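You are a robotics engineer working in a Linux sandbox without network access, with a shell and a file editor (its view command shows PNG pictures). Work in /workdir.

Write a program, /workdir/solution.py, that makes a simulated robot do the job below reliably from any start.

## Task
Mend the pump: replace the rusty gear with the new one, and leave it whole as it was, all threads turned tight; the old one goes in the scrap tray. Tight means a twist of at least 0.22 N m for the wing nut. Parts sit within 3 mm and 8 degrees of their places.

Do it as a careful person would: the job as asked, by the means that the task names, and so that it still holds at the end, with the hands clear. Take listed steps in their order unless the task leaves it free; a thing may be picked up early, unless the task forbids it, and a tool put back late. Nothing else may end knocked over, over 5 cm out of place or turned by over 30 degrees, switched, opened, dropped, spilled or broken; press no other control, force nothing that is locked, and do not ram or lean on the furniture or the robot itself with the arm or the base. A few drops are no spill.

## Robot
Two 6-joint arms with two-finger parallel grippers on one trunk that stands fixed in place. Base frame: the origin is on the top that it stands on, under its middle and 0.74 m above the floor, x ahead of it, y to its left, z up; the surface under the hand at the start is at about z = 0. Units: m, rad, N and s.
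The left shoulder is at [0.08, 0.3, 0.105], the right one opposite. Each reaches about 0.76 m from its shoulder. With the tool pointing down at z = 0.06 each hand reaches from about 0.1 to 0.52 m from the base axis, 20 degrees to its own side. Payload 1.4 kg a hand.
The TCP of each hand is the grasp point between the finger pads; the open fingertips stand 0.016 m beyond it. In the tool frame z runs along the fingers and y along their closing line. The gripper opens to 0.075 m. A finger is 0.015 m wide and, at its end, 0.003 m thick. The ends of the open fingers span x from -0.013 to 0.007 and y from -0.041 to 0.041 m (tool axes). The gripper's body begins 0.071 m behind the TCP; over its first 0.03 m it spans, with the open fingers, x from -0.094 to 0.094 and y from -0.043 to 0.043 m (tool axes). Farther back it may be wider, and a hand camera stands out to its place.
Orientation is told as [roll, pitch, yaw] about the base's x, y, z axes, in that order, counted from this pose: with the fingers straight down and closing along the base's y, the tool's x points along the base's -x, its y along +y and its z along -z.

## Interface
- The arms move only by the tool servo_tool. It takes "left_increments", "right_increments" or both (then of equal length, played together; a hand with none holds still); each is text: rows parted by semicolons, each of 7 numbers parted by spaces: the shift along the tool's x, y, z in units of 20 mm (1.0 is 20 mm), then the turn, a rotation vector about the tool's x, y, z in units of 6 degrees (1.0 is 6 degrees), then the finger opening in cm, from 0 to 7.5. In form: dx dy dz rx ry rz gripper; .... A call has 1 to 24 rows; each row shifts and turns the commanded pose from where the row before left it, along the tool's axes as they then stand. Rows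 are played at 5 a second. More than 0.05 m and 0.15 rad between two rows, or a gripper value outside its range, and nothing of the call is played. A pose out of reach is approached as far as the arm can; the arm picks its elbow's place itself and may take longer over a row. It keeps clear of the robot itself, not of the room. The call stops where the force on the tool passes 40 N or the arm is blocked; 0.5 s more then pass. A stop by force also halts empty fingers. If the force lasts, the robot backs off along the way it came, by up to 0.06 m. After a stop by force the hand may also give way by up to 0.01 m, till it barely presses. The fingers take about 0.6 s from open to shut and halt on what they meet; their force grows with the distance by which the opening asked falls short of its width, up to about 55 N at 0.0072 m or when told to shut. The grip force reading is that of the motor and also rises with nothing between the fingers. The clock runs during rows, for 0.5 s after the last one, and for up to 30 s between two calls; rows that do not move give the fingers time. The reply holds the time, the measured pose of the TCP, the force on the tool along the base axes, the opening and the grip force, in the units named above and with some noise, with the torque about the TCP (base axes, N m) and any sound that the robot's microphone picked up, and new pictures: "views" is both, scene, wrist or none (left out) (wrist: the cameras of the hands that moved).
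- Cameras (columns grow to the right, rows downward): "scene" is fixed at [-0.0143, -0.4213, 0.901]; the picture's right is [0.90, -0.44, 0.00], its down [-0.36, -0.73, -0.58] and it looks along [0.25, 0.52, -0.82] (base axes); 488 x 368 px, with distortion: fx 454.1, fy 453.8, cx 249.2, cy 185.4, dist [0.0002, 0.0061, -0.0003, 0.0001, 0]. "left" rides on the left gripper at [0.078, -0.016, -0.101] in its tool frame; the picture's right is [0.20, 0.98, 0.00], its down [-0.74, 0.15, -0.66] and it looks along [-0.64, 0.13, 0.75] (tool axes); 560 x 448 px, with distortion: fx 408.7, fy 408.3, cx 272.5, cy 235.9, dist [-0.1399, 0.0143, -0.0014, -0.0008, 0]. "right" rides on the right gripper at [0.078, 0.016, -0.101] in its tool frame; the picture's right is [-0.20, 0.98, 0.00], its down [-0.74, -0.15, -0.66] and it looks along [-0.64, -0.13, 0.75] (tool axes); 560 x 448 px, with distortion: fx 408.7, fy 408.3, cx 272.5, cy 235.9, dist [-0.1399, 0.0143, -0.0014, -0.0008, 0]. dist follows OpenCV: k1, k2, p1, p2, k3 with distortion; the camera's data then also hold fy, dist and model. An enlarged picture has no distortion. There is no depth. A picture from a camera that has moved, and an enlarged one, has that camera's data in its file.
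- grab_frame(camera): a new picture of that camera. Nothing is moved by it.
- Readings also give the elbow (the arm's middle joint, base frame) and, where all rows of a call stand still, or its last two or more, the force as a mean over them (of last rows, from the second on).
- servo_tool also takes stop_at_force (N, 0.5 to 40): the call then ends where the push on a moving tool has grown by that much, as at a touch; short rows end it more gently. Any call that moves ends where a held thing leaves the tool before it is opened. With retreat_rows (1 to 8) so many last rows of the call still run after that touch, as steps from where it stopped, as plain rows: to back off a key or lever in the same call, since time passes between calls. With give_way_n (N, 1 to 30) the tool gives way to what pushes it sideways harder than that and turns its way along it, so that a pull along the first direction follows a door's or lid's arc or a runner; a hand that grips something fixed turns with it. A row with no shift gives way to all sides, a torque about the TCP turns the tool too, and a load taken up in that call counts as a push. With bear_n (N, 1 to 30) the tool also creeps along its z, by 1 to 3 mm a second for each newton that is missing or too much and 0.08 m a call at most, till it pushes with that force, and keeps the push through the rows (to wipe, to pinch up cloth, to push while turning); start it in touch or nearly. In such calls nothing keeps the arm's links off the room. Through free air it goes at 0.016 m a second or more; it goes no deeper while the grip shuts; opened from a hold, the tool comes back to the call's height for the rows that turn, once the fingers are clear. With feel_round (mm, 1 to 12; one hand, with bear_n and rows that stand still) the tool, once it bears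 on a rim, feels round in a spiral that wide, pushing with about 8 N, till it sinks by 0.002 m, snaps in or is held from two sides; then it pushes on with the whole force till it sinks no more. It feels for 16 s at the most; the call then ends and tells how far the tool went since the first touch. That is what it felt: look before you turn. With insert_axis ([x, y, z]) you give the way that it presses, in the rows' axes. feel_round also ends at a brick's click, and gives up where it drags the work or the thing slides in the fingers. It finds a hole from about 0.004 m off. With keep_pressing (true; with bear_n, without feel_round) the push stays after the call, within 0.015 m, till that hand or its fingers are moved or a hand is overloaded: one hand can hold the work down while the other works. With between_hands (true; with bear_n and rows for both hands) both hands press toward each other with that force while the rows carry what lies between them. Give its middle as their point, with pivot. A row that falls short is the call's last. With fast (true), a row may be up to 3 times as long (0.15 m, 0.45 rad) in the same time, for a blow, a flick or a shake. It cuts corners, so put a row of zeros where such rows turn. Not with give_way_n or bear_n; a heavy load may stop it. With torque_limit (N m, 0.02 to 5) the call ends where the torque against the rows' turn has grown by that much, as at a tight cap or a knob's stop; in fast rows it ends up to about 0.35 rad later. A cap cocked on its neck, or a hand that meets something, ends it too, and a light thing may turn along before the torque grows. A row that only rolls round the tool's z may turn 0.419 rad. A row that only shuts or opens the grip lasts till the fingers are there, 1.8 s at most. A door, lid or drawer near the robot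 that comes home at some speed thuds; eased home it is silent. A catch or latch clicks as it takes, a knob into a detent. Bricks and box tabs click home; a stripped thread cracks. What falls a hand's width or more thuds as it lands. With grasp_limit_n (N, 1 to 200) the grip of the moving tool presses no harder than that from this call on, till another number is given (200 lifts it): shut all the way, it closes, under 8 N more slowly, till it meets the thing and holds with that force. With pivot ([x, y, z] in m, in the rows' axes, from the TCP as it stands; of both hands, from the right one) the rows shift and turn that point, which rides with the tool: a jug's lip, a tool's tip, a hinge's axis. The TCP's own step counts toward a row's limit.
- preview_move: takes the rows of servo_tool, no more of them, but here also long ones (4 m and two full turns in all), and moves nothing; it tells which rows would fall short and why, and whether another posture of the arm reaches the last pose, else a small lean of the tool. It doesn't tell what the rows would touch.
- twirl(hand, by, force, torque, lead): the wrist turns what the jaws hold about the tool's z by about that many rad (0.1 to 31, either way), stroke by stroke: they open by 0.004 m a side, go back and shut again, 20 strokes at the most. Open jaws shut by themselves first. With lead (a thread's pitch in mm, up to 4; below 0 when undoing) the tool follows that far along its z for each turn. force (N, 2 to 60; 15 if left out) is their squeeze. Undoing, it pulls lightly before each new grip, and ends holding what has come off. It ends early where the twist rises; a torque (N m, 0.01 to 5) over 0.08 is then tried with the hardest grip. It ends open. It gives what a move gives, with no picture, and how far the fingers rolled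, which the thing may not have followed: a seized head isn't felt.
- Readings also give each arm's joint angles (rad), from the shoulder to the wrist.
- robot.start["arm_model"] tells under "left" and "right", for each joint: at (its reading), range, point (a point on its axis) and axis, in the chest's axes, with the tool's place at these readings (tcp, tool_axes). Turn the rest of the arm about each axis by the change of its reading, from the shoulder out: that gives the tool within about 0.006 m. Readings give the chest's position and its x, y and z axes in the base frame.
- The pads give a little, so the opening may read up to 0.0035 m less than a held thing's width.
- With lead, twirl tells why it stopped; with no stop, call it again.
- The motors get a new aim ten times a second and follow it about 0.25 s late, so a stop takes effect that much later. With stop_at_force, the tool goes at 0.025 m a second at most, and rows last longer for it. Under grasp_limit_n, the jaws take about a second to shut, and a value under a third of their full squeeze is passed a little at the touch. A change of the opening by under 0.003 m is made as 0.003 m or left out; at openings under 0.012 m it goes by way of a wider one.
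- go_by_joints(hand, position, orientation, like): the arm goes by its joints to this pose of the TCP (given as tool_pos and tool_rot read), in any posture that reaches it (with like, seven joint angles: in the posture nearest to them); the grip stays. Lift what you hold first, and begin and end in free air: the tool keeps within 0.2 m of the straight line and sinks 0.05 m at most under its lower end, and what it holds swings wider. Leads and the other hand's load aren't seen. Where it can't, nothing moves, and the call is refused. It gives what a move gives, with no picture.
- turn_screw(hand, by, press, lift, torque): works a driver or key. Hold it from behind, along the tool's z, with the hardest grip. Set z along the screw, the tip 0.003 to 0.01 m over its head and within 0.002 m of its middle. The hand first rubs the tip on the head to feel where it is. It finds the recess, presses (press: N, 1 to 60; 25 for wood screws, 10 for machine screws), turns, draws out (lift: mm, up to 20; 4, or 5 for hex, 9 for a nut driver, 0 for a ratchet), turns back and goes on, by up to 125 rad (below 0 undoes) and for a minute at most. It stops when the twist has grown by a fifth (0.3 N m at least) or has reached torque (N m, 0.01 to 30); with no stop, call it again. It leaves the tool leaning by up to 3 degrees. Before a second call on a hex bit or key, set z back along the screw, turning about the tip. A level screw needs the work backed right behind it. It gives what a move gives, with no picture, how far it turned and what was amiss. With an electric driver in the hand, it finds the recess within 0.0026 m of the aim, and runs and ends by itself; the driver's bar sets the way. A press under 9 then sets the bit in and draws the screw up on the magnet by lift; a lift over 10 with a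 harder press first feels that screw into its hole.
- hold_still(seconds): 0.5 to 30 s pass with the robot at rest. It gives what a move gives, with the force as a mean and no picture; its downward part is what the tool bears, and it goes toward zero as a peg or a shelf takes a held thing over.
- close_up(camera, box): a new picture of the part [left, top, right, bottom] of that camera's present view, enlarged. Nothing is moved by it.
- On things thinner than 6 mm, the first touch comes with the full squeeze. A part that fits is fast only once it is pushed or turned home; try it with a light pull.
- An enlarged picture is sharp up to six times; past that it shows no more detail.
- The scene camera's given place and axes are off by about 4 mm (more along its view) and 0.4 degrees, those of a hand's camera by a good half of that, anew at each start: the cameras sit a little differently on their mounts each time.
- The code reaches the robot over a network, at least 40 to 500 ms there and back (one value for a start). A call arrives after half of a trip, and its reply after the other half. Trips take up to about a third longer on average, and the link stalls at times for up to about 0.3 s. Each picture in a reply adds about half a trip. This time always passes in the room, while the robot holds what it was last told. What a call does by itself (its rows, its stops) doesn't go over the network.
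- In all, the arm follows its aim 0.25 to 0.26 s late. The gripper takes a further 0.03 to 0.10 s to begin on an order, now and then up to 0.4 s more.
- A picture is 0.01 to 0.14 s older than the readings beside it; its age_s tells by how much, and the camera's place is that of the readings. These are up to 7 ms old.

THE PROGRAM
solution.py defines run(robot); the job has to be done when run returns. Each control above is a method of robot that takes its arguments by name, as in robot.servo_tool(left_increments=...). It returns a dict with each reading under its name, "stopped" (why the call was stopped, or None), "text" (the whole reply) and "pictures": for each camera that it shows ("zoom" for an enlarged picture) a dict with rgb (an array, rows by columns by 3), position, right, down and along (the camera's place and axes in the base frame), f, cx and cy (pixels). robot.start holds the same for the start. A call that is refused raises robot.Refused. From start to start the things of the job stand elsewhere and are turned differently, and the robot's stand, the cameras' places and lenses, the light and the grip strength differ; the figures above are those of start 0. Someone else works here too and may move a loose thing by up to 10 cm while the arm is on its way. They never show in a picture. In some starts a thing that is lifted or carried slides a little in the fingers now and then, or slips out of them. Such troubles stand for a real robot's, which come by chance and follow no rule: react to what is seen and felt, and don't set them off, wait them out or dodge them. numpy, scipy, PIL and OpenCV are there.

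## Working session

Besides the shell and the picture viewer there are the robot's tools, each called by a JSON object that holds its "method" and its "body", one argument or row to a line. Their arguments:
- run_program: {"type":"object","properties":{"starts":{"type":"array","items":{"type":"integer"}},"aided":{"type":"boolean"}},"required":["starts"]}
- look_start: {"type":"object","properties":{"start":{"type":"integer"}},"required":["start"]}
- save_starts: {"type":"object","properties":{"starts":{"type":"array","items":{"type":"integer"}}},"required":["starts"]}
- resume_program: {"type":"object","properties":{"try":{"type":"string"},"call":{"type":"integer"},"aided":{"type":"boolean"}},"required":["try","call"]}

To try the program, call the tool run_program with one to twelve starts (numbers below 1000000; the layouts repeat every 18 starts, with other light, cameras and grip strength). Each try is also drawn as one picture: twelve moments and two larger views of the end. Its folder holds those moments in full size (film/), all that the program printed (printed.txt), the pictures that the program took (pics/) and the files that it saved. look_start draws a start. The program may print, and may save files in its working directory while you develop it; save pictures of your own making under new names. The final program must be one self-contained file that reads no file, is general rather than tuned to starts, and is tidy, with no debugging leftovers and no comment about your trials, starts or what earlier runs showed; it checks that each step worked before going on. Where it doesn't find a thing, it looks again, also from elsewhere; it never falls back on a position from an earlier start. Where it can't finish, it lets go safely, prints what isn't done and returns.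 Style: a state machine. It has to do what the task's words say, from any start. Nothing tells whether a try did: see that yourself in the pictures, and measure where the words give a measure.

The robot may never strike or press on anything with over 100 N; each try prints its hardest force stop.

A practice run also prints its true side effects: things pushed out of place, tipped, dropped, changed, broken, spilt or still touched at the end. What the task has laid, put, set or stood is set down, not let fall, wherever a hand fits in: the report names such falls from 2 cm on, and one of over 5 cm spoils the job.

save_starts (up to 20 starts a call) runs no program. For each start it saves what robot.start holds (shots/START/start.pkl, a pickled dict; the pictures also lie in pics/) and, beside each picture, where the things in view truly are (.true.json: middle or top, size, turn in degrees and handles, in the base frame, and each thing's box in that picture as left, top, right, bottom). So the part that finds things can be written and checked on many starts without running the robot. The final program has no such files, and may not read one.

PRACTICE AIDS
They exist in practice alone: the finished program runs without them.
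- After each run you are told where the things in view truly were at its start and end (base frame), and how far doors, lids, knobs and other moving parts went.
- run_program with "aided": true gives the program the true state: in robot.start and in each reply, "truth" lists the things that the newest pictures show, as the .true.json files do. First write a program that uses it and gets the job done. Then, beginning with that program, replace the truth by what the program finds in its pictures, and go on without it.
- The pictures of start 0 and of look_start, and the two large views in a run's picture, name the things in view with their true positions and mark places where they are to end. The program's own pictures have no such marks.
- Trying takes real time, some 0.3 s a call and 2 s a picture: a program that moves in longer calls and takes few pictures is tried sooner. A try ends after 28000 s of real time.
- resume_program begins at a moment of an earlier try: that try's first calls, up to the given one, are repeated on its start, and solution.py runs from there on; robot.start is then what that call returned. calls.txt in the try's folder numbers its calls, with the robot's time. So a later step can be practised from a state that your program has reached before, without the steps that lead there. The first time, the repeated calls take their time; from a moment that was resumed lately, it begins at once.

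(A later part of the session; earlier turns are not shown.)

```bash
cd /workdir; ls; wc -l src/*.py; cat dev/mk.sh; ls runs | tail -5
```

```text
__pycache__
dev
pics
runs
shots
solution.py
src
src_bak1
src_bak2
src_bak3
src_bak4
src_bak5
start0
tmp
   119 src/a_geom.py
   267 src/b_fit.py
   148 src/c_models.py
    79 src/d_arm.py
   234 src/e_hand.py
   334 src/f_things.py
   425 src/g_bench.py
   573 src/h_job.py
  2179 total
#!/bin/sh
cd /workdir; cat src/[a-y]_*.py dev/dbg.py "$@" > solution.py; python3 -m py_compile solution.py
021_start157
021_start158
021_start159
021_start160
021_start161
```

```bash
cd /workdir; cat src/h_job.py
```

```text
# ---------------------------------------------------------------- the job

OUTLOOKS = [(45, 0.22, 0.26, 88, 24), (-15, 0.22, 0.21, 88, 12), (15, 0.18, 0.2, -22, 12), (-30, 0.18, 0.2, -66, 12),
            (-45, 0.14, 0.2, -88, 24)]
SEARCHES = [[(0, 0), (0, 60), (0, -60)], [(0.09, 100), (0.09, -100), (-0.1, 0)]]
PARKED = (30, 0.17, 0.18, 0, 5)
THREAD, TIGHT = 7.5 * MM, 0.34


class Setback(Exception):
    """A step did not work; the text says how."""


class NoWay(Setback):
    """A hand can't get to a pose, and has not moved."""


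def screwed(pose, angle):
    """A nut's pose after it is turned so far on its thread."""
    return pose @ flat(0, 0, PITCH * angle / (2 * np.pi), angle)


class Job:
    """The state machine. A state is a method that does one step, checks it and returns the next state."""

    def __init__(self, robot):
        self.robot = robot
        self.hands = [Hand(robot, side) for side in ('right', 'left')]
        self.bench = Bench(self.hands)
        self.move = self.push = self.part = self.hand = self.sought = None
        self.setbacks, self.in_a_row = collections.Counter(), 0
        self.given_up, self.last_tries = False, 4

    def run(self):
        state, budget = self.survey, 400
        while state:
            budget -= 1
            self.given_up |= budget < 0
            try:
                state = state()
            except (Setback, self.robot.Refused) as setback:
                state = self.weigh(setback)

    def weigh(self, setback):
        """The state that follows a setback."""
        print(f'{self.part.name if self.part else "pump"}: {setback}')
        self.setbacks[self.part] += 1
        self.in_a_row += 1
        self.given_up |= self.in_a_row > 11 or self.setbacks[self.part] > 20
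        if self.given_up:
            self.last_tries -= 1
            if self.last_tries < 0:
                return self.abandon if self.last_tries == -1 else self.report
        return self.recover

    # ---- motions and looks

    @property
    def holding(self):
        return self.part is not None and self.part.place == 'hand'

    def gripped(self):
        return abs(self.hand.width - self.move.hold.thickness + MM) < 3.5 * MM

    def check(self, stopped=None):
        """After a motion: it ran to its end, and a part that was in the hand still is."""
        if self.holding:
            self.part.pose = self.hand.pose @ inv(self.move.grip)
            if not self.gripped():
                raise Setback('it slipped out of the fingers')
        if stopped:
            raise Setback(stopped)

    def swing(self, hand, posture, look=True):
        """Go between postures that lie high over the table."""
        hand.regain()
        self.check(hand.play([(angles, 0) for angles in hand.sweep(hand.aimed, posture)], look))

    def travel(self, hand, pose, opening=None, look=True):
        """Go clear of everything to a pose, or as near to it as the arm reaches."""
        hand.regain()
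        relief, width, steps = self.bench.relief(), round(hand.width + 2 * MM, 3), []
        if opening is not None and abs(opening - hand.width) > 3 * MM:
            swept, rise = apply(hand.goal, hand_shell(width, opening)), 0.0
            while relief.clearance(swept + UP * rise) < 4 * MM and rise < 60 * MM:
                rise += 10 * MM
            if rise:
                self.check(hand.move(shifted(hand.goal, UP * rise), stride=10 * MM))
            width, steps = opening + 2 * MM, [(None, opening)] * 2
        points = hand_shell(width)
        if self.holding and hand is self.hand:
            points = np.vstack([points, apply(inv(self.move.grip), self.part.shell)])
        end = hand.within_reach(pose)
        way = end is not None and Route(hand, relief, points).rows(hand.angles_for(end))
        if not way:
            raise NoWay('the hand has no clear way')
        self.check(hand.play(steps + [(angles, opening) for angles in way], look))

    def park(self, hand):
        if norm(hand.aimed - hand.posture(*PARKED)) > 0.15:
            self.travel(hand, hand.pose_at(hand.posture(*PARKED)), 0, look=False)

    def scene(self):
        return View(self.robot.grab_frame(camera='scene')['pictures']['scene'])

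    def look_round(self):
        """Both hands look over the table and at the pump. Gives their views."""
        pump, shots, seen = self.bench.pump, [], 0
        for hand in self.hands:
            outward = np.sign(hand.chain.base[1]) / DEG
            self.swing(hand, hand.posture(hand.chain.bearing(hand.read[:3, 3]) * outward, 0.22, 0.19, 0, 11), look=False)
            for outlook in OUTLOOKS:
                self.swing(hand, hand.posture(*outlook))
                shots.append((hand, hand.snapshot()))
            if pump.pose is None:
                found = pump.seek([hand.view(shot) for hand, shot in shots], [], doubt=spread((15, 15, 10), (4, 4, 8)))
                pump.pose = None if found is None else pump.resting(found)
            if pump.pose is not None:
                bearing, reach = hand.chain.bearing(pump.pose[:3, 3]) * outward, norm(pump.pose[:3, 3] - hand.chain.base)
                for aside, back, *rest in ((0, 0.06, 0.2, 0, 15), (8, 0.04, 0.19, -50, 20), (-8, 0.04, 0.19, 50, 20),
                                           (0, 0.1, 0.17, 0, 5)):
                    posture = hand.posture(bearing + aside, min(reach - back, 0.33), *rest)
                    if hand.chain.slack(posture) > 0:
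                        self.swing(hand, posture)
                        seen += self.bench.sight(hand)
                        shots.append((hand, hand.snapshot()))
            self.swing(hand, hand.withdrawn(hand.aimed, 0.18, 0.18), look=False)
            self.swing(hand, hand.posture(*PARKED), look=False)
        if seen < 2:
            raise Setback('the hands do not see the pump')
        views = [hand.view(shot) for hand, shot in shots]
        for view in views:
            self.bench.note_table(view)
        return views

    def sight(self):
        seen = self.bench.sight(self.hand)
        self.check()
        return seen

    def regard(self, span):
        """Look at the part of the move where it should be, and set its pose right; tells whether it is there."""
        part, bench, before = self.part, self.bench, self.part.pose
        if part.place == 'pump':
            if not self.sight() and span > 10 * MM:
                raise Setback('the hand does not see the pump')
            fit = bench.spot_on_pump(part, self.hand.view())
            if fit.holds:
                rise, angle = (fit.pose - before)[2, 3], wrap(yaw_of(fit.pose) - yaw_of(before), part.period or 1)
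                part.pose = before @ flat(0, 0, rise * (abs(rise) > 2.5 * MM), angle * part.spins)
        else:
            reversible = lies(before) if part is bench.new else part is bench.cover and not lies(before)
            turns = [0] + [-12, 12] * bool(part.period or lies(before)) + [180] * (reversible and span > 10 * MM)
            fit = part.spot(self.hand.view(), before, bench.bodies(part), span, np.multiply(turns, DEG))
            part.pose = fit.pose if fit.holds else before
        if part.round and not lies(part.pose):
            self.move.grip = flat(0, 0, 0, yaw_of(inv(part.pose) @ before)) @ self.move.grip
        return fit.holds

    def regard_in_hand(self):
        """Measure how the part sits between the fingers, where it may have slid."""
        part, move, hand = self.part, self.move, self.hand
        view, pose, axes = hand.view(), hand.pose @ inv(move.grip), hand.pose[:3, :3]
        model, others, pivot = part.model_at(pose), self.bench.bodies(part), apply(move.grip, move.hold.touch)
        spin = spread(0, (0, 0, 6 * part.spins), pose[:3, :3])
        snug = max((refine(view, model, pose @ flat(0, 0, 0, angle * DEG), spread((1, 0.4, 1), (0.5, 0.8, 0.5), axes) + spin,
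                           pivot, others, (6, 4, 2.5, 2.5)) for angle in ((0, -14, 14) if part.spins else (0,))),
                   key=lambda fit: fit.score)
        tipped = [nudged(snug.pose, np.r_[0, 0, 0, axes[:, 1] * angle * DEG], apply(snug.pose, pivot)) for angle in range(-16, 17, 4)]
        starts = sorted((slide(view, model, start, 10 * MM, others, pivot, axes.T[[0, 2]]) for start in tipped), key=lambda found: -found[1])
        loose = max((refine(view, model, start, spread((4, 0.4, 4), (0.5, 8, 0.5), axes) + spin, pivot, others, prior=snug.pose)
                     for start, _ in starts[:2]), key=lambda fit: fit.score)
        fit = loose if loose.score > snug.score + 0.07 else snug
        if fit.holds:
            move.grip = inv(fit.pose) @ hand.pose
        self.check()

    def rise(self, height, force=10):
        """Draw straight up, as far as the arm reaches; tells whether nothing held it back."""
        end = self.hand.within_reach(shifted(self.hand.goal, UP * height), inward=0)
        return end is not None and self.hand.press(end, force) < 6 * MM

    def let_go(self):
        """Open the fingers and lift them off the part."""
        hand, part = self.hand, self.part
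        hand.bear(0)
        hand.grip(max(self.move.hold.opening, hand.width))
        top = apply(part.pose, part.shell)[:, 2].max() if part.pose is not None else 30 * MM
        height = np.clip(top + 12 * MM - apply(hand.pose, hand_shell(WIDE))[:, 2].min(), 25 * MM, 95 * MM)
        end = hand.within_reach(shifted(hand.goal, UP * height))
        self.check(end is not None and hand.move(end, stride=8 * MM, look=True))

    # ---- turning a nut

    def swivel(self):
        """How far the hand is turned from the middle of its stroke."""
        return wrap(heading(self.hand.goal) - self.hand.chain.bearing(self.part.pose[:3, 3]))

    def stroke(self, end, stride, push=0.0, rest=0, **options):
        """Turn the held nut till the hand is swivelled so far; tells whether the twist stopped it."""
        nut, hand, start = self.part, self.hand, self.swivel()
        angles = np.linspace(0, end - start, int(abs(end - start) / stride) + 2)[1:]
        steps = hand.steps(shifted(screwed(nut.pose, angle), -UP * push) @ self.move.grip for angle in angles)
        stopped = hand.play(steps + [(None, None)] * rest, **options)
        nut.pose = screwed(nut.pose, self.swivel() - start)
        if (stopped and 'torque' not in stopped) or not self.gripped():
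            raise Setback(stopped or 'the fingers lost their hold')
        return bool(stopped)

    def regrip(self, way, look=False):
        """Let go of the nut, swivel the hand by half a turn and take hold again."""
        nut, hand, move = self.part, self.hand, self.move
        poses = [nut.pose @ flat(0, 0, 0, way * angle) @ move.grip for angle in np.linspace(0, np.pi, 10)[1:]]
        steps = [(None, move.hold.opening)] * 2 + hand.steps(poses)
        nut.pose = nut.pose @ flat(0, 0, 0, np.pi)
        if look:
            self.check(hand.play(steps, look, fast=True))
            self.sight()
            hand.settle(poses[-1], 1.2 * MM)
        self.check(hand.play(([] if look else steps + [(None, None)]) + [(None, move.hold.shut)] * 2, fast=True))
        if not self.gripped():
            raise Setback('the fingers missed it')

    def comes_off(self):
        """Try the held nut with a light pull; if it stays, stop pulling."""
        hand, here, low = self.hand, self.hand.goal, self.hand.pose[2, 3]
        hand.press(shifted(here, UP * 10 * MM), 4)
        if not self.gripped():
            raise Setback('the fingers lost their hold')
        if hand.pose[2, 3] - low > 6 * MM:
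            return True
        self.check(hand.move(here))
        return False

    # ---- the states

    def survey(self):
        """Find the pump, set the arms right by it, and see what else is on the table."""
        bench = self.bench
        scene = self.scene()
        found = bench.pump.seek([scene], [])
        bench.pump.pose = None if found is None or self.setbacks[None] % 2 else bench.pump.resting(found)
        views = self.look_round()
        for part in (bench.old, *bench.stack):
            part.pose = bench.seat(part)
        bench.find_leaflet([scene, self.scene()])
        for thing in (bench.tray, bench.new):
            bench.find(thing, views)
        return self.choose

    def steps_left(self):
        """What is still to be done, in order: each a part and where it is to go."""
        bench, steps = self.bench, []
        if bench.old.place == 'pump':
            if bench.new.pose is not None and lies(bench.new.pose):
                steps.append((bench.new, 'pump'))
            steps += [(part, 'table') for part in reversed(bench.stack) if part.place == 'pump']
        if bench.old.place != 'tray':
            steps.append((bench.old, 'tray'))
        for part in (bench.new, *bench.stack):
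            if part.place != 'pump':
                steps.append((part, 'pump'))
            elif part in bench.nuts and part not in bench.tight:
                steps.append((part, 'tight'))
            elif bench.proud(part):
                steps.append((part, 'table'))
        return steps

    def choose(self):
        """Plan the next move."""
        steps, bench = self.steps_left(), self.bench
        if self.given_up or not steps:
            return self.finish
        self.part, place = steps[0]
        for thing in bench.parts + [bench.tray] * (bench.old.place != 'tray'):
            if thing.pose is None:
                self.part, self.sought = self.part if thing is bench.tray else thing, thing
                return self.search
        errands = [(part, place if part is self.part else 'table') for part in bench.strays()] + steps[:1]
        move = next(filter(None, itertools.starmap(bench.plan, errands)), None) or bench.make_room(self.part)
        if (move is None or len(self.part.foiled) > 2) and self.part.place == 'table':
            self.push = bench.plan_shove(self.part)
            if self.push:
                self.move, self.hand = None, self.push[0]
                return self.shove
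        if move is None:
            self.move = None
            raise Setback('no hand can move it')
        self.move, self.part, self.hand = move, move.part, move.hand
        return self.approach

    def search(self):
        """Look for something that is not where it was: round that place first, then everywhere."""
        thing, bench, hand, views = self.sought, self.bench, self.hand, []
        found = self.carry if self.holding else self.choose
        places = [np.r_[pose[:2, 3], 35 * MM] for pose in thing.failures[::-max(len(thing.failures) - 1, 1)]]
        for place, looks in itertools.product(places[:1] + [other for other in places[1:] if norm(other - places[0]) > 0.06], SEARCHES):
            bearing = hand.chain.bearing(place)
            for beyond, yaw in looks:
                with contextlib.suppress(NoWay):
                    pose = hand.facing(place + about_z(bearing) @ (beyond, 0, 0), bearing + yaw * DEG, 0.145)
                    self.travel(hand, pose, None if self.holding else 0)
                    self.sight()
                    views.append(hand.view())
            if views and bench.find(thing, views):
                return found
        if self.holding:
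            self.move.place = 'table'
            return self.carry
        for hand in self.hands:
            self.park(hand)
        if bench.find(thing, self.look_round()) or bench.find(thing, [self.scene()]):
            return found
        self.in_a_row, thing.failures = self.in_a_row + 3, []
        raise Setback(f'the {thing.name} is nowhere to be seen')

    def miss(self, thing):
        """Note that a thing is not where it was thought to be."""
        thing.lose()
        raise Setback(f'the {thing.name} is not where it was')

    def shove(self):
        """Push a part that can't be gripped where it lies out on to open table."""
        part, (hand, start, way) = self.part, self.push
        self.park(*(other for other in self.hands if other is not hand))
        self.travel(hand, shifted(start, UP * 30 * MM), 0)
        self.sight()
        hand.settle(shifted(start, UP * 30 * MM), 1.5 * MM)
        if hand.press(start, 6) < 5 * MM:
            hand.settle(start, MM)
            part.pose = shifted(part.pose, way - unit(way) * hand.press(shifted(start, way), 9))
            hand.move(shifted(hand.goal, -unit(way) * 12 * MM))
        self.rise(35 * MM)
        part.pose, part.foiled = shifted(part.pose, UP * 20 * MM), []
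        part.lose()
        raise Setback('it had to be pushed')

    def approach(self):
        """Bring the open hand over the part, looking at it on the way."""
        part, move, planned = self.part, self.move, self.part.pose
        self.park(*(other for other in self.hands if other is not self.hand))
        for span in [11 * MM] if part.place == 'pump' else [22 * MM, 11 * MM]:
            pose = shifted(part.pose @ move.grip, UP * 30 * MM)
            if span > 20 * MM:
                touch = apply(part.pose @ move.grip, move.hold.touch)
                pose = self.hand.facing(touch, heading(pose), max(apply(part.pose, part.shell)[:, 2].max() - touch[2] + 0.05, 0.095))
            self.travel(self.hand, pose, move.hold.opening)
            must_show = self.setbacks[part] if part.place == 'pump' else span > 20 * MM or not lies(planned)
            if not self.regard(span) and must_show:
                self.miss(part)
            if norm((part.pose - planned)[:3, 3]) > 12 * MM or ((lies(planned) or not part.round) and norm(gap(planned, part.pose)[3:]) > 1):
                return self.choose
        return self.take

    def take(self):
        """Go down round the part and shut the fingers on it."""
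        part, move, hand = self.part, self.move, self.hand
        above = hand.within_reach(shifted(part.pose @ move.grip, UP * 30 * MM))
        if above is not None:
            hand.settle(above, 1.5 * MM)
        if hand.press(part.pose @ move.grip, 8) > 7 * MM:
            raise Setback('the fingers met something on the way down')
        hand.settle(part.pose @ move.grip, 1.5 * MM)
        if not self.regard(6 * MM) and part.place != 'pump' and not self.in_a_row and not lies(part.pose):
            raise Setback('it is not seen between the fingers')
        hand.settle(part.pose @ move.grip)
        if move.hold.grounded:
            hand.press(shifted(hand.goal, -UP * 12 * MM), 4)
            hand.move(shifted(hand.goal, -UP * 2 * MM))
        self.check(hand.grip(move.hold.shut))
        if not self.gripped():
            raise Setback('the fingers missed it')
        if part.place == 'pump' and part in self.bench.nuts:
            return self.tighten if move.place == 'tight' else self.unscrew
        if part is self.bench.old and part.place == 'pump':
            self.bench.mesh = yaw_of(part.pose)
        move.grip = move.hold.squared(inv(part.pose) @ hand.pose)
        return self.lift

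    def unscrew(self):
        nut = self.part
        for count in range(20):
            if self.swivel() < np.pi / 2:
                self.stroke(np.pi / 2, 0.3 if count > 1 else 0.135, fast=count > 1)
            if (nut.pose - nut.seat)[2, 3] > THREAD - 0.3 * PITCH and self.comes_off():
                nut.pose = self.hand.pose @ inv(self.move.grip)
                return self.lift
            self.regrip(-1, look=count == 0)
        raise Setback('it does not come off')

    def lift(self):
        part = self.part
        clear = self.bench.way_out(self.move, part.pose, part.place)[-1]
        part.place = 'hand'
        self.bench.tight.discard(part)
        self.hand.bear(part.sag)
        self.check(self.hand.move(clear, stride=4 * MM, look=True))
        self.regard_in_hand()
        return self.carry

    def carry(self):
        """Bring the part over where it is to go."""
        part, move, hand, bench = self.part, self.move, self.hand, self.bench
        if move.place == 'tray' and bench.tray.pose is None:
            self.sought = bench.tray
            return self.search
        relief = bench.relief(part)
        if self.given_up or not bench.aim(move, relief):
            move.place = 'table'
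            if not bench.aim(move, relief):
                raise Setback('there is no room to put it down')
        over = bench.way_out(move, move.goal, move.place)[-1]
        if move.place == 'pump' and part in (bench.plate, bench.cover):
            across = bench.pump.pose[:3, 1]
            self.travel(hand, shifted(over, across * np.sign(across @ (hand.chain.base - over[:3, 3])) * 75 * MM))
            if not self.sight():
                raise Setback('the hand does not see the pump')
        self.travel(hand, over)
        if move.place == 'tray':
            fit = bench.tray.spot(hand.view(), bench.tray.resting(bench.tray.pose), bench.bodies(bench.tray), 20 * MM)
            if not fit.holds:
                self.miss(bench.tray)
            moved, bench.tray.pose = norm((fit.pose - bench.tray.pose)[:3, 3]), fit.pose
            if moved > 8 * MM:
                return self.carry
        return self.insert if move.place == 'pump' else self.set_down

    def set_down(self):
        part, move, hand = self.part, self.move, self.hand
        self.regard_in_hand()
        hand.settle(shifted(move.goal, UP * 25 * MM) @ move.grip, 2 * MM)
        short = hand.press(shifted(move.goal, -UP * 12 * MM) @ move.grip, 4)
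        self.check()
        if short > 20 * MM:
            self.bench.free &= ~near(move.goal[:3, 3], 30 * MM)
            raise Setback('something is in the way of putting it down')
        return self.release

    def line_up(self, height):
        """Hold the part true over its seat, at that height."""
        part, move, hand = self.part, self.move, self.hand
        for _ in range(2):
            self.sight()
            self.regard_in_hand()
            if part is self.bench.new:
                move.goal = frame(move.goal[:3, 3], about_z(self.bench.meshing(yaw_of(move.goal))))
            pose = shifted(move.goal, UP * (height - move.goal[2, 3])) @ move.grip
            eased = hand.within_reach(pose, 10, 0, ROOM / 2)
            hand.settle(pose if eased is None else eased, 0.6 * MM, 4)
        self.check()

    def work_in(self):
        """The part bears on a rim or a tooth: twist it or feel round till it sinks."""
        part, hand = self.part, self.hand
        if part is self.bench.new:
            here, centre, high = hand.goal, part.pose[:3, 3], part.pose[2, 3]
            self.check(hand.play(hand.steps(nudged(here, np.r_[-UP * 5 * MM, UP * 18 * DEG * np.sin(phase)], centre)
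                                            for phase in np.linspace(0, 2 * np.pi, 23))))
            if high - part.pose[2, 3] > 3 * MM:
                return
        hand.grip(None, bear_n=10, feel_round=5, insert_axis=[float(x) for x in -hand.aim[2, :3]])
        self.check()

    def insert(self):
        """Lower the part on to its seat."""
        part, move, hand = self.part, self.move, self.hand
        self.line_up(part.entry + 6 * MM)
        if part in self.bench.nuts:
            return self.start_thread
        for _ in range(4):
            short = hand.press(shifted(move.goal, -UP * 6 * MM) @ move.grip, 6)
            self.check()
            if short < 9 * MM:
                return self.release
            self.work_in()
        raise Setback('it does not go down to its seat')

    def start_thread(self):
        """Set the nut on its stud, and turn it under a light push till it holds."""
        nut, move, hand = self.part, self.move, self.hand
        hand.press(shifted(move.goal, UP * (THREAD - 5 * MM)) @ move.grip, 4)
        self.check()
        if self.setbacks[nut] % 2:
            self.work_in()
        rest = flat(*move.goal[:2, 3], move.goal[2, 3] + THREAD, yaw_of(move.goal))
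        move.grip = shifted(move.grip, UP * (nut.pose - rest)[2, 3])
        nut.pose = rest
        self.stroke(-np.pi / 2, 0.135, push=4 * MM)
        threaded = nut.pose
        hand.relax()
        if self.comes_off():
            raise Setback('the thread did not take')
        move.goal = threaded
        return self.release

    def tighten(self):
        """Run the nut down, then turn on in small steps till the twist exceeds that of the idle strokes by enough."""
        nut, hand, idle = self.part, self.hand, [0.07]
        for count in range(44):
            close = (nut.pose - nut.seat)[2, 3] < 2 * PITCH
            if self.swivel() <= -1.4:
                self.regrip(1, look=count < 2)
            elif self.stroke(-np.pi / 2, 0.135 if close else 0.3, fast=not close, torque_limit=0.15 if close else 0.25):
                twists = [0.0]
                while self.swivel() > -105 * DEG and len(twists) < 18:
                    self.stroke(self.swivel() - 3 * DEG, 0.1, rest=3)
                    twists.append(hand.torque[2])
                    if np.mean(twists[-2:]) > min(np.median(idle), 0.15) + TIGHT:
                        self.bench.tight.add(nut)
                        self.move.goal = frame(self.bench.seat(nut)[:3, 3], nut.pose[:3, :3])
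                        return self.release
            else:
                idle.append(hand.torque[2])
        raise Setback('it does not come tight')

    def release(self):
        """Let go of the part where it rests, and see that it stays there."""
        part, move, hand = self.part, self.move, self.hand
        hand.bear(0)
        hand.relax()
        self.check()
        on_pump = move.place in ('pump', 'tight')
        part.pose, part.place = (move.goal, 'pump') if on_pump else (part.resting(part.pose), move.place)
        self.let_go()
        if not self.regard(10 * MM) and not (part.place == 'tray' and self.bench.shows_scrap(hand.view())):
            self.miss(part)
        self.in_a_row, part.failures, part.foiled = 0, [], []
        return self.choose

    def recover(self):
        """Get clear after a setback, and go on from how things stand."""
        if self.part is None:
            return self.report if self.given_up else self.survey
        part = self.part
        if self.holding and not self.gripped():
            part.lose()
        if self.holding:
            on_pump = self.move.place == 'pump' and norm((part.pose - self.bench.seat(part))[:2, 3]) < 10 * MM
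            self.rise(max((part.clear + 3 * MM if on_pump else 50 * MM) - part.pose[2, 3], 3 * MM))
            self.check()
            if self.setbacks[part] % 3 == 2:
                self.move.place = 'table'
            return self.carry
        if self.move is not None and self.move.part is part:
            self.let_go()
            if part.place == 'table' and part.pose is not None:
                part.foiled.append(part.pose @ self.move.grip)
        if part.place == 'table' and part.pose is not None and self.in_a_row % 2 == 0:
            part.lose()
        return self.choose

    def abandon(self):
        """Nothing else works: lower what is held on to whatever lies under it, and let go."""
        if self.holding:
            self.hand.press(shifted(self.hand.goal, -UP * (self.part.pose[2, 3] + 5 * MM)), 4)
            self.hand.relax()
            self.part.place = 'table'
        if self.move is not None:
            self.let_go()
        return self.report

    def finish(self):
        for hand in self.hands:
            self.park(hand)
        return self.report

    def report(self):
        left = [f'{part.name} {"tight" if place == "tight" else "to the " + place}' for part, place in self.steps_left()]
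        print('Not done: ' + ', '.join(left) if left else 'The pump is mended, and the rusty gear is in the scrap tray.')


def run(robot):
    Job(robot).run()
```

```bash
cd /workdir; cat src/g_bench.py
```

```text
# ---------------------------------------------------------------- the bench: what is where, and how to move it

class Relief:
    """How high things stand over the table, grown by several margins."""
    MARGINS = np.array([2, 4, 8, 14, 22]) * MM

    def __init__(self, heights):
        self.heights, self.bare = heights, depth_in(heights == 0)
        self.levels = np.stack([grown(heights, margin) + margin for margin in self.MARGINS], -1)
        self.levels[..., -1] = np.maximum(self.levels[..., -1], 42 * MM)

    def clearance(self, points):
        """The widest margin that these points keep; 0 if they keep none."""
        return np.r_[0, self.MARGINS][(points[:, 2:] > self.levels[cells(points)]).all(0).sum()]


class Move:
    """A part to be taken by a hand with a grip, and put at a place in a pose like rest, for the onward hand."""

    def __init__(self, part, hand, hold, grip, place='table', rest=np.eye(4)):
        self.part, self.hand, self.hold, self.grip = part, hand, hold, grip
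        self.place, self.rest, self.onward = place, rest, hand
        self.goal, self.cost = None, np.inf

    def allows(self, rest):
        """Whether the hand comes from above and keeps off the table while it holds the part in this pose."""
        tool = rest @ self.grip
        return tool[2, 2] < -0.4 and abs(tool[2, 1]) < 0.4 and apply(tool, hand_shell(self.hold.opening))[:, 2].min() > 2.5 * MM

    def rightings(self, pose):
        """Poses in which to let go of a part taken from this one so that it ends more upright, each with its cost."""
        part = self.part
        for number, rest in enumerate(part.rests[:max(part.rest_at(pose), 1)]):
            axis = unit(np.cross(UP, (rest @ self.grip)[:3, 2]))
            tips = np.arange(6 * DEG, part.tip + DEG, 6 * DEG) if lies(pose) and not number else []
            for tip, tipped in [(0, rest), *((tip, part.standing(turn(axis * tip))) for tip in tips)]:
                if self.allows(tipped):
                    yield 6 * tip + 4 * (number > 0), tipped
                    break


def gear(name, colour, model, lying=None):
    holds = [Hold(12, 22, (0, 0, 53)), Hold(12, 25, (0, 0, 54), 6), Hold(35, 52, (0, 0, 29), 9), Hold(35, 44, (0, 0, 29), 3)]
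    tumbles = [about_y(tilt * DEG) @ about_z(TOOTH / 2) for tilt in (90, 114, 61, 180)]
    return Part(name, model, (colour, 34, 32, TOOTH), (IDLER, 17.4, 37.4, 63), holds, tumbles, lying=lying)


def wear_plate():
    holds = [Hold(56, 75, (0, 0, 6.8)), *(Hold(56, 68, (x, 0, 6.8)) for x in (0, -25, 25, -50, 50))]
    return Part('wear plate', plate_model(), (ORANGE, 100, 8, np.pi), (0, 55, 103, 109), holds, sag=4)


def cover():
    holds = [Hold(56, 75, (0, 0, 9)), Hold(56, 75, (0, 0, 11), 6), *(Hold(56, 68, (x, 0, 15)) for x in (0, -25, 25, -50, 50)),
             *(Hold(22, 44, (0, y, 11), 5, about_x(np.pi / 2)) for y in (-21, 21))]
    tumbles = [about(angle * DEG) for about in (about_y, about_x) for angle in (-90, 90)] + [about_x(np.pi)]
    return Part('cover', cover_model(), (ALLOY, 100, 22, 2 * np.pi), (0, 63, 103, 109), holds, tumbles,
                lying=tumbled_cover_model(), tip=6, sag=5)


def washer(x):
    holds = [Hold(22, 40, (0, 0, 6.8)), Hold(22, 30, (0, 0, 4), 4)]
    glossy = washer_model((62, 62, 74), (25, 25, 30), stress=(0.7, 1.9, 1.5))
    return Part('washer', washer_model(BLACK), ((46, 46, 57), 22, 6, 0), (x, 85, 103, 109), holds, [about_y(np.pi / 2)],
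                loose=glossy, tip=42)


def wing_nut(x):
    holds = [Hold(16, 48, (0, 0, 7)), Hold(16, 26, (0, 0, 7)),
             *(Hold(37.5, 50, (0, 0, 15.5), 5, about_z(yaw * DEG), grounded=True) for yaw in (70, 90, 110))]
    tumbles = [about_x(tilt * DEG) @ about_z(roll * DEG) for tilt, roll in ((90, -20), (90, 20), (118, 0))]
    return Part('wing nut', nut_model(), (BRASS, 24, 10, np.pi), (x, 93, 103, 109), holds, tumbles, tip=42)


class Bench:
    def __init__(self, hands):
        self.hands = hands
        self.old = gear('rusty gear', RUST, gear_model(RUST, (75, 38, 12)))
        self.new = gear('new gear', GREY, gear_model(GREY, MIRRORED, stress=(0.7, 1.5, 1.5), mirrors=True),
                        gear_model((140, 135, 137), stress=(0.25, 3, 2)))
        self.plate, self.cover = wear_plate(), cover()
        self.washers, self.nuts = list(map(washer, STUDS)), list(map(wing_nut, STUDS))
        self.new.place = 'table'
        self.stack = [self.plate, self.cover, *self.washers, *self.nuts]
        self.parts = [self.old, self.new, *self.stack]
        self.tight = set()
        self.tray = Thing('scrap tray', tray_model(), (YELLOW, 120, 20, np.pi))
        self.casing = body_model()
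        self.pump = Thing('pump', self.landmark(), (RED, 110, 35, 2 * np.pi))
        self.leaflet = Thing('leaflet', leaflet_model(), (PAPER, 260, 130, 2 * np.pi))
        self.mesh = 0.0
        self.free = np.zeros(GRID.shape[:2], bool)

    def firm(self):
        """The parts on the pump that look the same each time."""
        return [part for part in (self.plate, self.cover, *self.washers) if part.place == 'pump' and not self.proud(part)]

    def proud(self, part):
        """Whether a part on the pump stands higher than its seat."""
        return part.pose is not None and (part.pose - part.seat)[2, 3] > 3 * MM

    def landmark(self):
        return self.casing + [prism.moved(part.seat) for part in self.firm() for prism in part.model]

    def bodies(self, *without):
        """Models and poses of all that is known."""
        known = [(thing.model_at(thing.pose), thing.pose) for thing in (self.leaflet, self.tray, *self.parts)
                 if thing.pose is not None and thing not in without]
        return known + ([] if self.pump in without or self.pump.pose is None else [(self.casing, self.pump.pose)])

    def seat(self, part):
        return self.pump.pose @ part.seat

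    def sight(self, hand):
        """Set a hand's errors right by its view of the pump."""
        return hand.sight(self.landmark(), self.pump.pose, self.bodies(self.pump, *self.firm()))

    def note_table(self, view):
        scan = Scan(view, self.bodies())
        self.free |= scan.read(scan.table, GRID)

    def spot_on_pump(self, part, view):
        """Fit a part over its seat, at whatever height and turn it has there."""
        others, seat, tries = [(model, shifted(pose, -UP * 2 * MM)) for model, pose in self.bodies(part)], self.seat(part), []
        turns = np.arange(0, part.period, 12 * DEG) if part.spins else [0.0]
        for angle, height in itertools.product(turns, np.arange(0, part.entry - seat[2, 3], 7 * MM)):
            poses = [seat @ flat(0, 0, height + z * MM, angle) for z in range(-3, 4)]
            tries += zip(Outline(view, part.model, poses[3], others, 260).scores(poses, 2), poses)
        starts = [pose for _, pose in sorted(tries, key=lambda found: -found[0])[:2]] + [part.pose] * (part.place == 'pump')
        fits = [refine(view, part.model, start, spread((0.7, 0.7, 2), (0.5, 0.5, 8)), part.middle, others, (8, 5, 3, 2.5))
                for start in starts]
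        return max((fit for fit in fits if (fit.pose - seat)[2, 3] > -2 * MM), key=lambda fit: fit.evidence,
                   default=Fit(seat, 0.0, 0, np.eye(6)))

    def find(self, thing, views):
        """Look for a thing: on its seat if it was last near that, else first where it was and on open table."""
        likely = 0.15 + 0.85 * (thing is self.tray or depth_in(grown(self.free, 15 * MM) > 0) > 15 * MM)
        likely = likely + np.any([near(pose[:3, 3], 0.13) for pose in thing.failures], 0)
        likely = likely * (heights_of(self.bodies(self.pump, self.tray, *self.parts)) < 20 * MM)
        if thing is not self.tray and any(norm((pose - self.seat(thing))[:2, 3]) < 50 * MM for pose in thing.failures):
            fit = max((self.spot_on_pump(thing, view) for view in views), key=lambda fit: fit.evidence)
            if thing.shown_by(fit):
                thing.pose, thing.place = flat(*self.seat(thing)[:2, 3], fit.pose[2, 3], yaw_of(fit.pose)), 'pump'
                return True
        if thing is self.old and any(map(self.shows_scrap, views)):
            thing.pose, thing.place = shifted(self.tray.pose, UP * 4 * MM), 'tray'
            return True
        thing.pose = thing.seek(views, self.bodies(thing), likely)
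        if thing is self.plate and thing.pose is not None and thing.failures and thing.pose[:3, 0] @ thing.failures[0][:3, 0] < 0:
            thing.pose = thing.pose @ flat(0, 0, 0, np.pi)
        return thing.pose is not None

    def shows_scrap(self, view):
        """Whether there is a patch of rust in the tray."""
        if self.tray.pose is None:
            return False
        scan = Scan(view, self.bodies(self.tray, self.old))
        rusty = (np.abs(scan.tones - self.old.colour) < (0.9, 0.1, 0.3)).all(-1)
        inside = (np.abs(apply(inv(self.tray.pose), GRID)[..., :2]) < (0.07, 0.05)).all(-1)
        return scan.read(rusty, GRID[inside] + UP * 30 * MM).sum() * CELL ** 2 > (18 * MM) ** 2

    def find_leaflet(self, views):
        """The leaflet is tall and easily brushed. Look for it behind the pump, where it faces the robot."""
        front = self.pump.pose @ flat(0, 0, 0, np.pi * (self.pump.pose[:3, 1] @ self.pump.pose[:3, 3] < 0))
        fits = [self.leaflet.spot(view, front @ flat(aside, 0.25), self.bodies(self.leaflet), 0.07, np.arange(-20, 21, 4) * DEG,
                                  spread((15, 15, 3), (1, 1, 5))) for view in views for aside in (-0.1, 0, 0.1)]
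        fit = max(fits, key=lambda fit: fit.evidence)
        self.leaflet.pose = fit.pose if fit.score > 0.36 and fit.edges > 150 else None

    def strays(self):
        """The loose parts that lie or lean on other things, the highest first."""
        heights = {part: apply(part.pose, part.middle)[2] - apply(part.resting(part.pose), part.middle)[2]
                   for part in self.parts if part.place == 'table'}
        return [part for part in sorted(heights, key=heights.get, reverse=True) if heights[part] > 3 * MM]

    def relief(self, *without):
        """Known things as they are. Where the table was never seen, something stands that is taller the wider it is."""
        standing = [part for part in self.parts if part.place == 'hand']
        self.free |= grown(heights_of(self.bodies(*standing)), 12 * MM) > 0
        depth = depth_in(grown(depth_in(~self.free) > 10 * MM, 15 * MM) > 0)
        robot = [([solid(disc(0, 0, 48), 0, 80, BLACK), solid(disc(0, 0, 30), 0, 500, BLACK)], np.eye(4))]
        robot += [([solid(disc(0, 0, 60), 0, 130, BLACK)], frame(hand.chain.base)) for hand in self.hands]
        unknown = np.where(depth > 0, np.clip(2.2 * depth - 30 * MM, 30 * MM, 0.3), 0)
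        return Relief(np.maximum(heights_of(self.bodies(*without, *standing) + robot), unknown))

    # ---- planning

    def way_out(self, move, pose, place):
        """The tool's poses from where a part stands at that place till it is clear of it."""
        part = move.part
        rise = {'pump': part.clear + 3 * MM - pose[2, 3], 'tray': 45 * MM, 'table': 25 * MM}[place]
        poses = [pose @ move.grip, shifted(pose, UP * (rise + part.sag)) @ move.grip]
        if place == 'pump' and part in self.nuts:
            first = move.hand.chain.bearing(pose[:3, 3]) - heading(poses[0])
            poses[1:] = [nudged(poses[0], np.r_[UP * z, UP * (first + angle * DEG)], pose[:3, 3])
                         for angle, z in ((-90, 8 * MM), (-45, 8 * MM), (0, 8 * MM), (45, 8 * MM), (90, rise))]
            eased = [move.hand.within_reach(pose, 9, 0) for pose in poses]
            poses = [pose if other is None else other for pose, other in zip(poses, eased)]
        return poses

    def strain(self, move, pose, place, relief):
        """How awkward it is to take or put a part at this pose; inf if it can't be done."""
        poses, points = self.way_out(move, pose, place), hand_shell(move.hold.thickness + 7 * MM, move.hold.opening)
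        angles, points = move.hand.angles_for(poses[0]), apply(poses[0], points)
        bottom = apply(pose, move.part.shell)[:, 2].min()
        points[:, 2] += max(-bottom, 0)
        if move.part.place == 'hand':
            points[:, 2] += np.clip(bottom + 3 * MM - points[:, 2].min(), 0, 8 * MM)
        if move.hand.chain.slack(angles) < ROOM or not relief.clearance(points):
            return np.inf
        room, roomy = move.hand.room(*poses), relief.clearance(points + UP * (points[:, 2:] < 45 * MM) * 22 * MM)
        lean, cramp = np.pi - min(map(tilt_of, poses)), 5 * MM / max(roomy, MM)
        if place == 'pump' and move.part in self.nuts:
            cramp = 20 * max(norm((pose[:3, 3] - move.hand.chain.base)[:2]) - 0.36, 0)
        return np.inf if room < ROOM else 0.04 / room + 3 * lean + 0.2 * angles[5] ** 2 + cramp

    def strain_to_right(self, moves, pose, relief):
        """How awkward it is to take a part, lying so, with the best of these moves that right it."""
        return min([9] + [cost + self.strain(move, pose, 'table', relief) for cost, move in moves])

    def spots(self, move, relief):
        """Places for a part, each with its cost, the cheapest first."""
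        part = move.part
        if move.place == 'pump':
            return [(0.0, self.seat(part)[:3, 3])]
        if move.place == 'tray':
            return [(abs(x) * 10, apply(self.tray.pose, (x, 0, 4 * MM))) for x in (0, -0.025, 0.025)]
        points = GRID[::8, ::8][relief.bare[::8, ::8] > 28 * MM + np.ptp(part.shell[:, 1]) / 2]
        costs = 2 * np.linalg.norm(points - part.pose[:3, 3] * (1, 1, 0), axis=1)
        for hand in (move.hand, move.onward):
            out = points - hand.chain.base
            costs += 8 * np.maximum(np.abs(np.linalg.norm(out, axis=1) - 0.28) - 0.06, 0) + 20 * np.maximum(0.06 - out[:, 0], 0)
        return [(costs[i], points[i]) for i in np.argsort(costs)[:60]]

    def poses_at(self, move, point):
        """A part's poses at a point that leave the hand turned this way or that."""
        part, bearing = move.part, move.hand.chain.bearing(point)
        facing = bearing - heading(move.rest @ move.grip)
        if move.place != 'pump':
            yaws = facing + np.arange(-105, 106, 35) * DEG
        elif part in self.nuts:
            yaws = [facing + np.pi / 2]
        elif part.round:
            yaws = facing + np.arange(-108, 109, 18) * DEG
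            yaws = self.meshing(yaws) if part is self.new else yaws
        else:
            yaws = [yaw_of(self.pump.pose)]
        return [frame(point, about_z(yaw)) @ move.rest for yaw in yaws]

    def meshing(self, yaw):
        """The nearest turn at which the new gear's teeth stand as the old one's did."""
        return yaw + wrap(self.mesh - yaw, TOOTH)

    def aim(self, move, relief):
        """Choose where a move is to end; tells whether there is such a place."""
        part, move.goal, move.cost, found, sequels = move.part, None, np.inf, 0, []
        if move.place == 'table' and part.rest_at(move.rest):
            moves = [Move(part, hand, hold, grip) for _, hold, grip in part.grips(move.rest, part.holds[1:5]) for hand in self.hands]
            sequels = [(cost, other) for other in moves if other.allows(move.rest) for cost, _ in other.rightings(move.rest)]
        for cost, point in self.spots(move, relief):
            poses = [pose for pose in self.poses_at(move, point)
                     if move.place != 'table' or relief.bare[cells(apply(pose, part.shell))].min() > 26 * MM]
            costs = [cost + self.strain(move, pose, move.place, relief) for pose in poses]
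            if sequels:
                costs = [cost + (cost < move.cost and self.strain_to_right(sequels, pose, relief)) for cost, pose in zip(costs, poses)]
            if min(costs, default=np.inf) < move.cost:
                move.goal, move.cost = poses[int(np.argmin(costs))], min(costs)
            found += move.goal is not None
            if found > 5:
                break
        return move.goal is not None

    def picks(self, part, holds, relief):
        """The easiest move of each kind that takes a part from where it is, with its cost."""
        picks = {}
        for hand, (kind, hold, grip) in itertools.product(self.hands, part.grips(part.pose, holds)):
            move = Move(part, hand, hold, grip)
            cost = self.strain(move, part.pose, part.place, relief) + 0.1 * holds.index(hold)
            cost += 3 * sum(norm(gap(part.pose @ grip, tool)[3:]) < 20 * DEG for tool in part.foiled)
            if cost < picks.get((hand, kind), (np.inf,))[0]:
                points = apply(grip, hand_shell(hold.thickness + 2 * MM))
                if all(prism.clearance(points).min() > 0 for prism in part.model):
                    picks[hand, kind] = cost, move
        return sorted(picks.values(), key=lambda pick: pick[0])

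    def endings(self, pick, place):
        """Where and how a part that is taken so may be put on its way to a place, each with its cost."""
        part = pick.part
        as_it_is = part.standing(part.resting(part.pose)[:3, :3]) if lies(part.pose) else np.eye(4)
        if place == 'tray' or pick.hold is part.holds[0]:
            yield 0, place, as_it_is
        for cost, rest in pick.rightings(part.pose):
            yield 10 + cost, 'table', rest
        if lies(part.pose) and pick.allows(as_it_is):
            yield 21, 'table', as_it_is

    def plan(self, part, place):
        """The least awkward move that brings a part to a place or, where none does, nearer to it by way of the table."""
        relief, target = self.relief(part), (self.tray.pose if place == 'tray' else self.seat(part))[:3, 3]
        for holds in [part.holds[:1]] * (not lies(part.pose)) + [part.holds[1:]] * (part.place != 'pump'):
            options = [(cost + extra, Move(part, pick.hand, pick.hold, pick.grip, *ending))
                       for cost, pick in self.picks(part, holds, relief) for extra, *ending in self.endings(pick, place)]
            best, least, patience = None, np.inf, 16
            for cost, move in sorted(options, key=lambda option: option[0]):
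                if place == 'tight':
                    return move
                if move.place != place:
                    move.onward = min(self.hands, key=lambda hand: norm(target - hand.chain.base))
                if cost < least - 0.3 and self.aim(move, relief) and cost + move.cost < least:
                    best, least = move, cost + move.cost
                patience -= best is not None
                if patience < 0:
                    break
            if best:
                return best
        return None

    def make_room(self, part):
        """A move that takes another loose part out of the way of this one, if there is any."""
        outline = apply(part.pose, part.shell[::5])[:, :2]
        gaps = {other: cdist(outline, apply(other.pose, other.shell[::5])[:, :2]).min()
                for other in self.parts if other.place == 'table' and other is not part}
        for other in sorted(gaps, key=gaps.get):
            if gaps[other] < 22 * MM or (gaps[other] < 0.1 and self.picks(part, part.holds, self.relief(part, other))):
                move = self.plan(other, 'table')
                if move:
                    return move
        return None

    def shoves(self, part, relief):
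        """Where to set the fingertips and how to move them so that a loose part gains room, each with that gain."""
        points = apply(part.pose, part.shell)
        floor = max(points[:, 2].min(), 0)

        def room(shift):
            return np.minimum(relief.bare[cells(points + shift)], 60 * MM).mean()

        def jammed(shift):
            return (relief.heights[cells(points + shift)] > points[:, 2] + 2 * MM).mean()

        for yaw, length in itertools.product(np.arange(0, 360, 15) * DEG, (40 * MM, 90 * MM)):
            R = about_z(yaw)
            way, (along, across, _) = R[:, 0] * length, (points[points[:, 2] < floor + 16 * MM] @ R).T
            if max(jammed(way * share) for share in np.linspace(0.1, 1, 10)) <= jammed(0) + 0.02:
                for share in (0.5, 0.3, 0.7):
                    aside = across.min() + share * np.ptp(across)
                    back = along[np.abs(across - aside) < 7 * MM].min(initial=along.max())
                    yield room(way) - room(0) - 0.04 * length - 0.02 * abs(share - 0.5), R @ (back - 12 * MM, aside, floor), way

    def plan_shove(self, part):
        """A hand, its pose and its way for pushing a loose part to where it has more room; None if there is none."""
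        relief, whole, shut, best, most = self.relief(part), self.relief(), hand_shell(0.0), None, -np.inf
        for gain, place, way in sorted(self.shoves(part, relief), key=lambda shove: -shove[0]):
            if gain < max(most, 0):
                break
            for hand, yaw, lean in itertools.product(self.hands, np.arange(0, 360, 30) * DEG, np.array([0, 18, -18, 34]) * DEG):
                start = tool_pose(place + UP * (3 + 6 * abs(np.sin(lean))) * MM, yaw, lean) @ flat(0, 0, -FINGER[0][0] * MM)
                room = hand.room(start, shifted(start, way), shifted(start, UP * 30 * MM))
                merit, points = gain - (0.3 / max(room, ROOM) + 4 * abs(lean)) * MM, apply(start, shut)
                if room > ROOM and merit > most and whole.clearance(points) and all(
                        relief.clearance(points + way * share) for share in np.linspace(0.1, 1, 10)):
                    best, most = (hand, start, way), merit
        return best


class Route:
    """The search for a short way that leaves room for a hand; points lie on the hand and on what it holds."""
    DEAREST, GIRTH = 25.0, 0.12

    def __init__(self, hand, relief, points):
        self.hand, self.relief, self.points = hand, relief, points

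    def kept(self, angles):
        return max(self.relief.clearance(apply(self.hand.pose_at(angles), self.points)), 0.5 * MM)

    def stops(self, angles, other):
        """Postures by which to leave or reach this one: above it, beside it, and drawn back with either roll."""
        hand, pose = self.hand, self.hand.pose_at(angles)
        shifts = [UP * z for z in (15, 35, 60, 100)]
        shifts += [about_z(yaw * DEG) @ (45, 0, z) for yaw in range(0, 360, 45) for z in (0, 35)]
        poses = [hand.within_reach(shifted(pose, shift * MM), inward=0) for shift in shifts]
        drawn = [hand.withdrawn(angles, height, reach) for height in (0.12, 0.17, 0.22) for reach in (np.inf, 0.27, 0.17)]
        drawn += [np.r_[posture[:5], other[5]] for posture in drawn]
        return [hand.angles_for(pose) for pose in poses if pose is not None] + drawn

    def leg(self, start, end):
        """The cost of going evenly between two postures, and rows for it: the less room, the dearer and slower.

        A hand that has no room at the start may go some way before it gets any.
        """
        share, cost, rows, trapped = 0.0, 0.0, [], True
        while share < 1 and cost < self.DEAREST:
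            angles = start + (end - start) * share
            speed, spin = np.linalg.norm((self.hand.chain.forward(angles)[1] @ (end - start)).reshape(2, 3), axis=1) + 1e-9
            kept, length = self.kept(angles), speed + self.GIRTH * spin
            trapped &= kept < MM
            kept = 1.2 * MM if trapped else kept
            step = min(max(1.2 * kept, 3 * MM) / length, 0.12 / max(spin, np.abs(end - start).max()), 1.000001 - share)
            share, cost = share + step, cost + step * length * (Relief.MARGINS[-1] / kept) ** 2
            rows.append(start + (end - start) * min(share, 1))
        return cost + 0.02, rows + [end]

    def rows(self, end):
        """Joint angles for the rows that lead to this posture; None if there is no way."""
        stops = [self.hand.aimed, end]
        for stop in self.stops(*stops) + self.stops(*stops[::-1]):
            if self.kept(stop) > 3 * MM and min(norm(stop - other) for other in stops) > 0.02:
                stops.append(stop)
        poses = np.array([self.hand.pose_at(stop) for stop in stops])
        cramp = np.array([2 * Relief.MARGINS[-1] ** 2 / self.kept(stop) for stop in stops]) - 0.03
        lengths = cdist(poses[:, :3, 3], poses[:, :3, 3]) + self.GIRTH * cdist(stops, stops, 'chebyshev')
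        costs, legs = 1.3 * lengths + cramp + cramp[:, None], {}
        while True:
            totals, before = dijkstra(costs, indices=0, return_predecessors=True)
            if totals[1] >= self.DEAREST:
                return None
            way = [(before[1], 1)]
            while way[0][0] != 0:
                way.insert(0, (before[way[0][0]], way[0][0]))
            if all(leg in legs for leg in way):
                return [angles for leg in way for angles in legs[leg]]
            for a, b in set(way) - set(legs):
                costs[a, b], legs[a, b] = self.leg(stops[a], stops[b])
```

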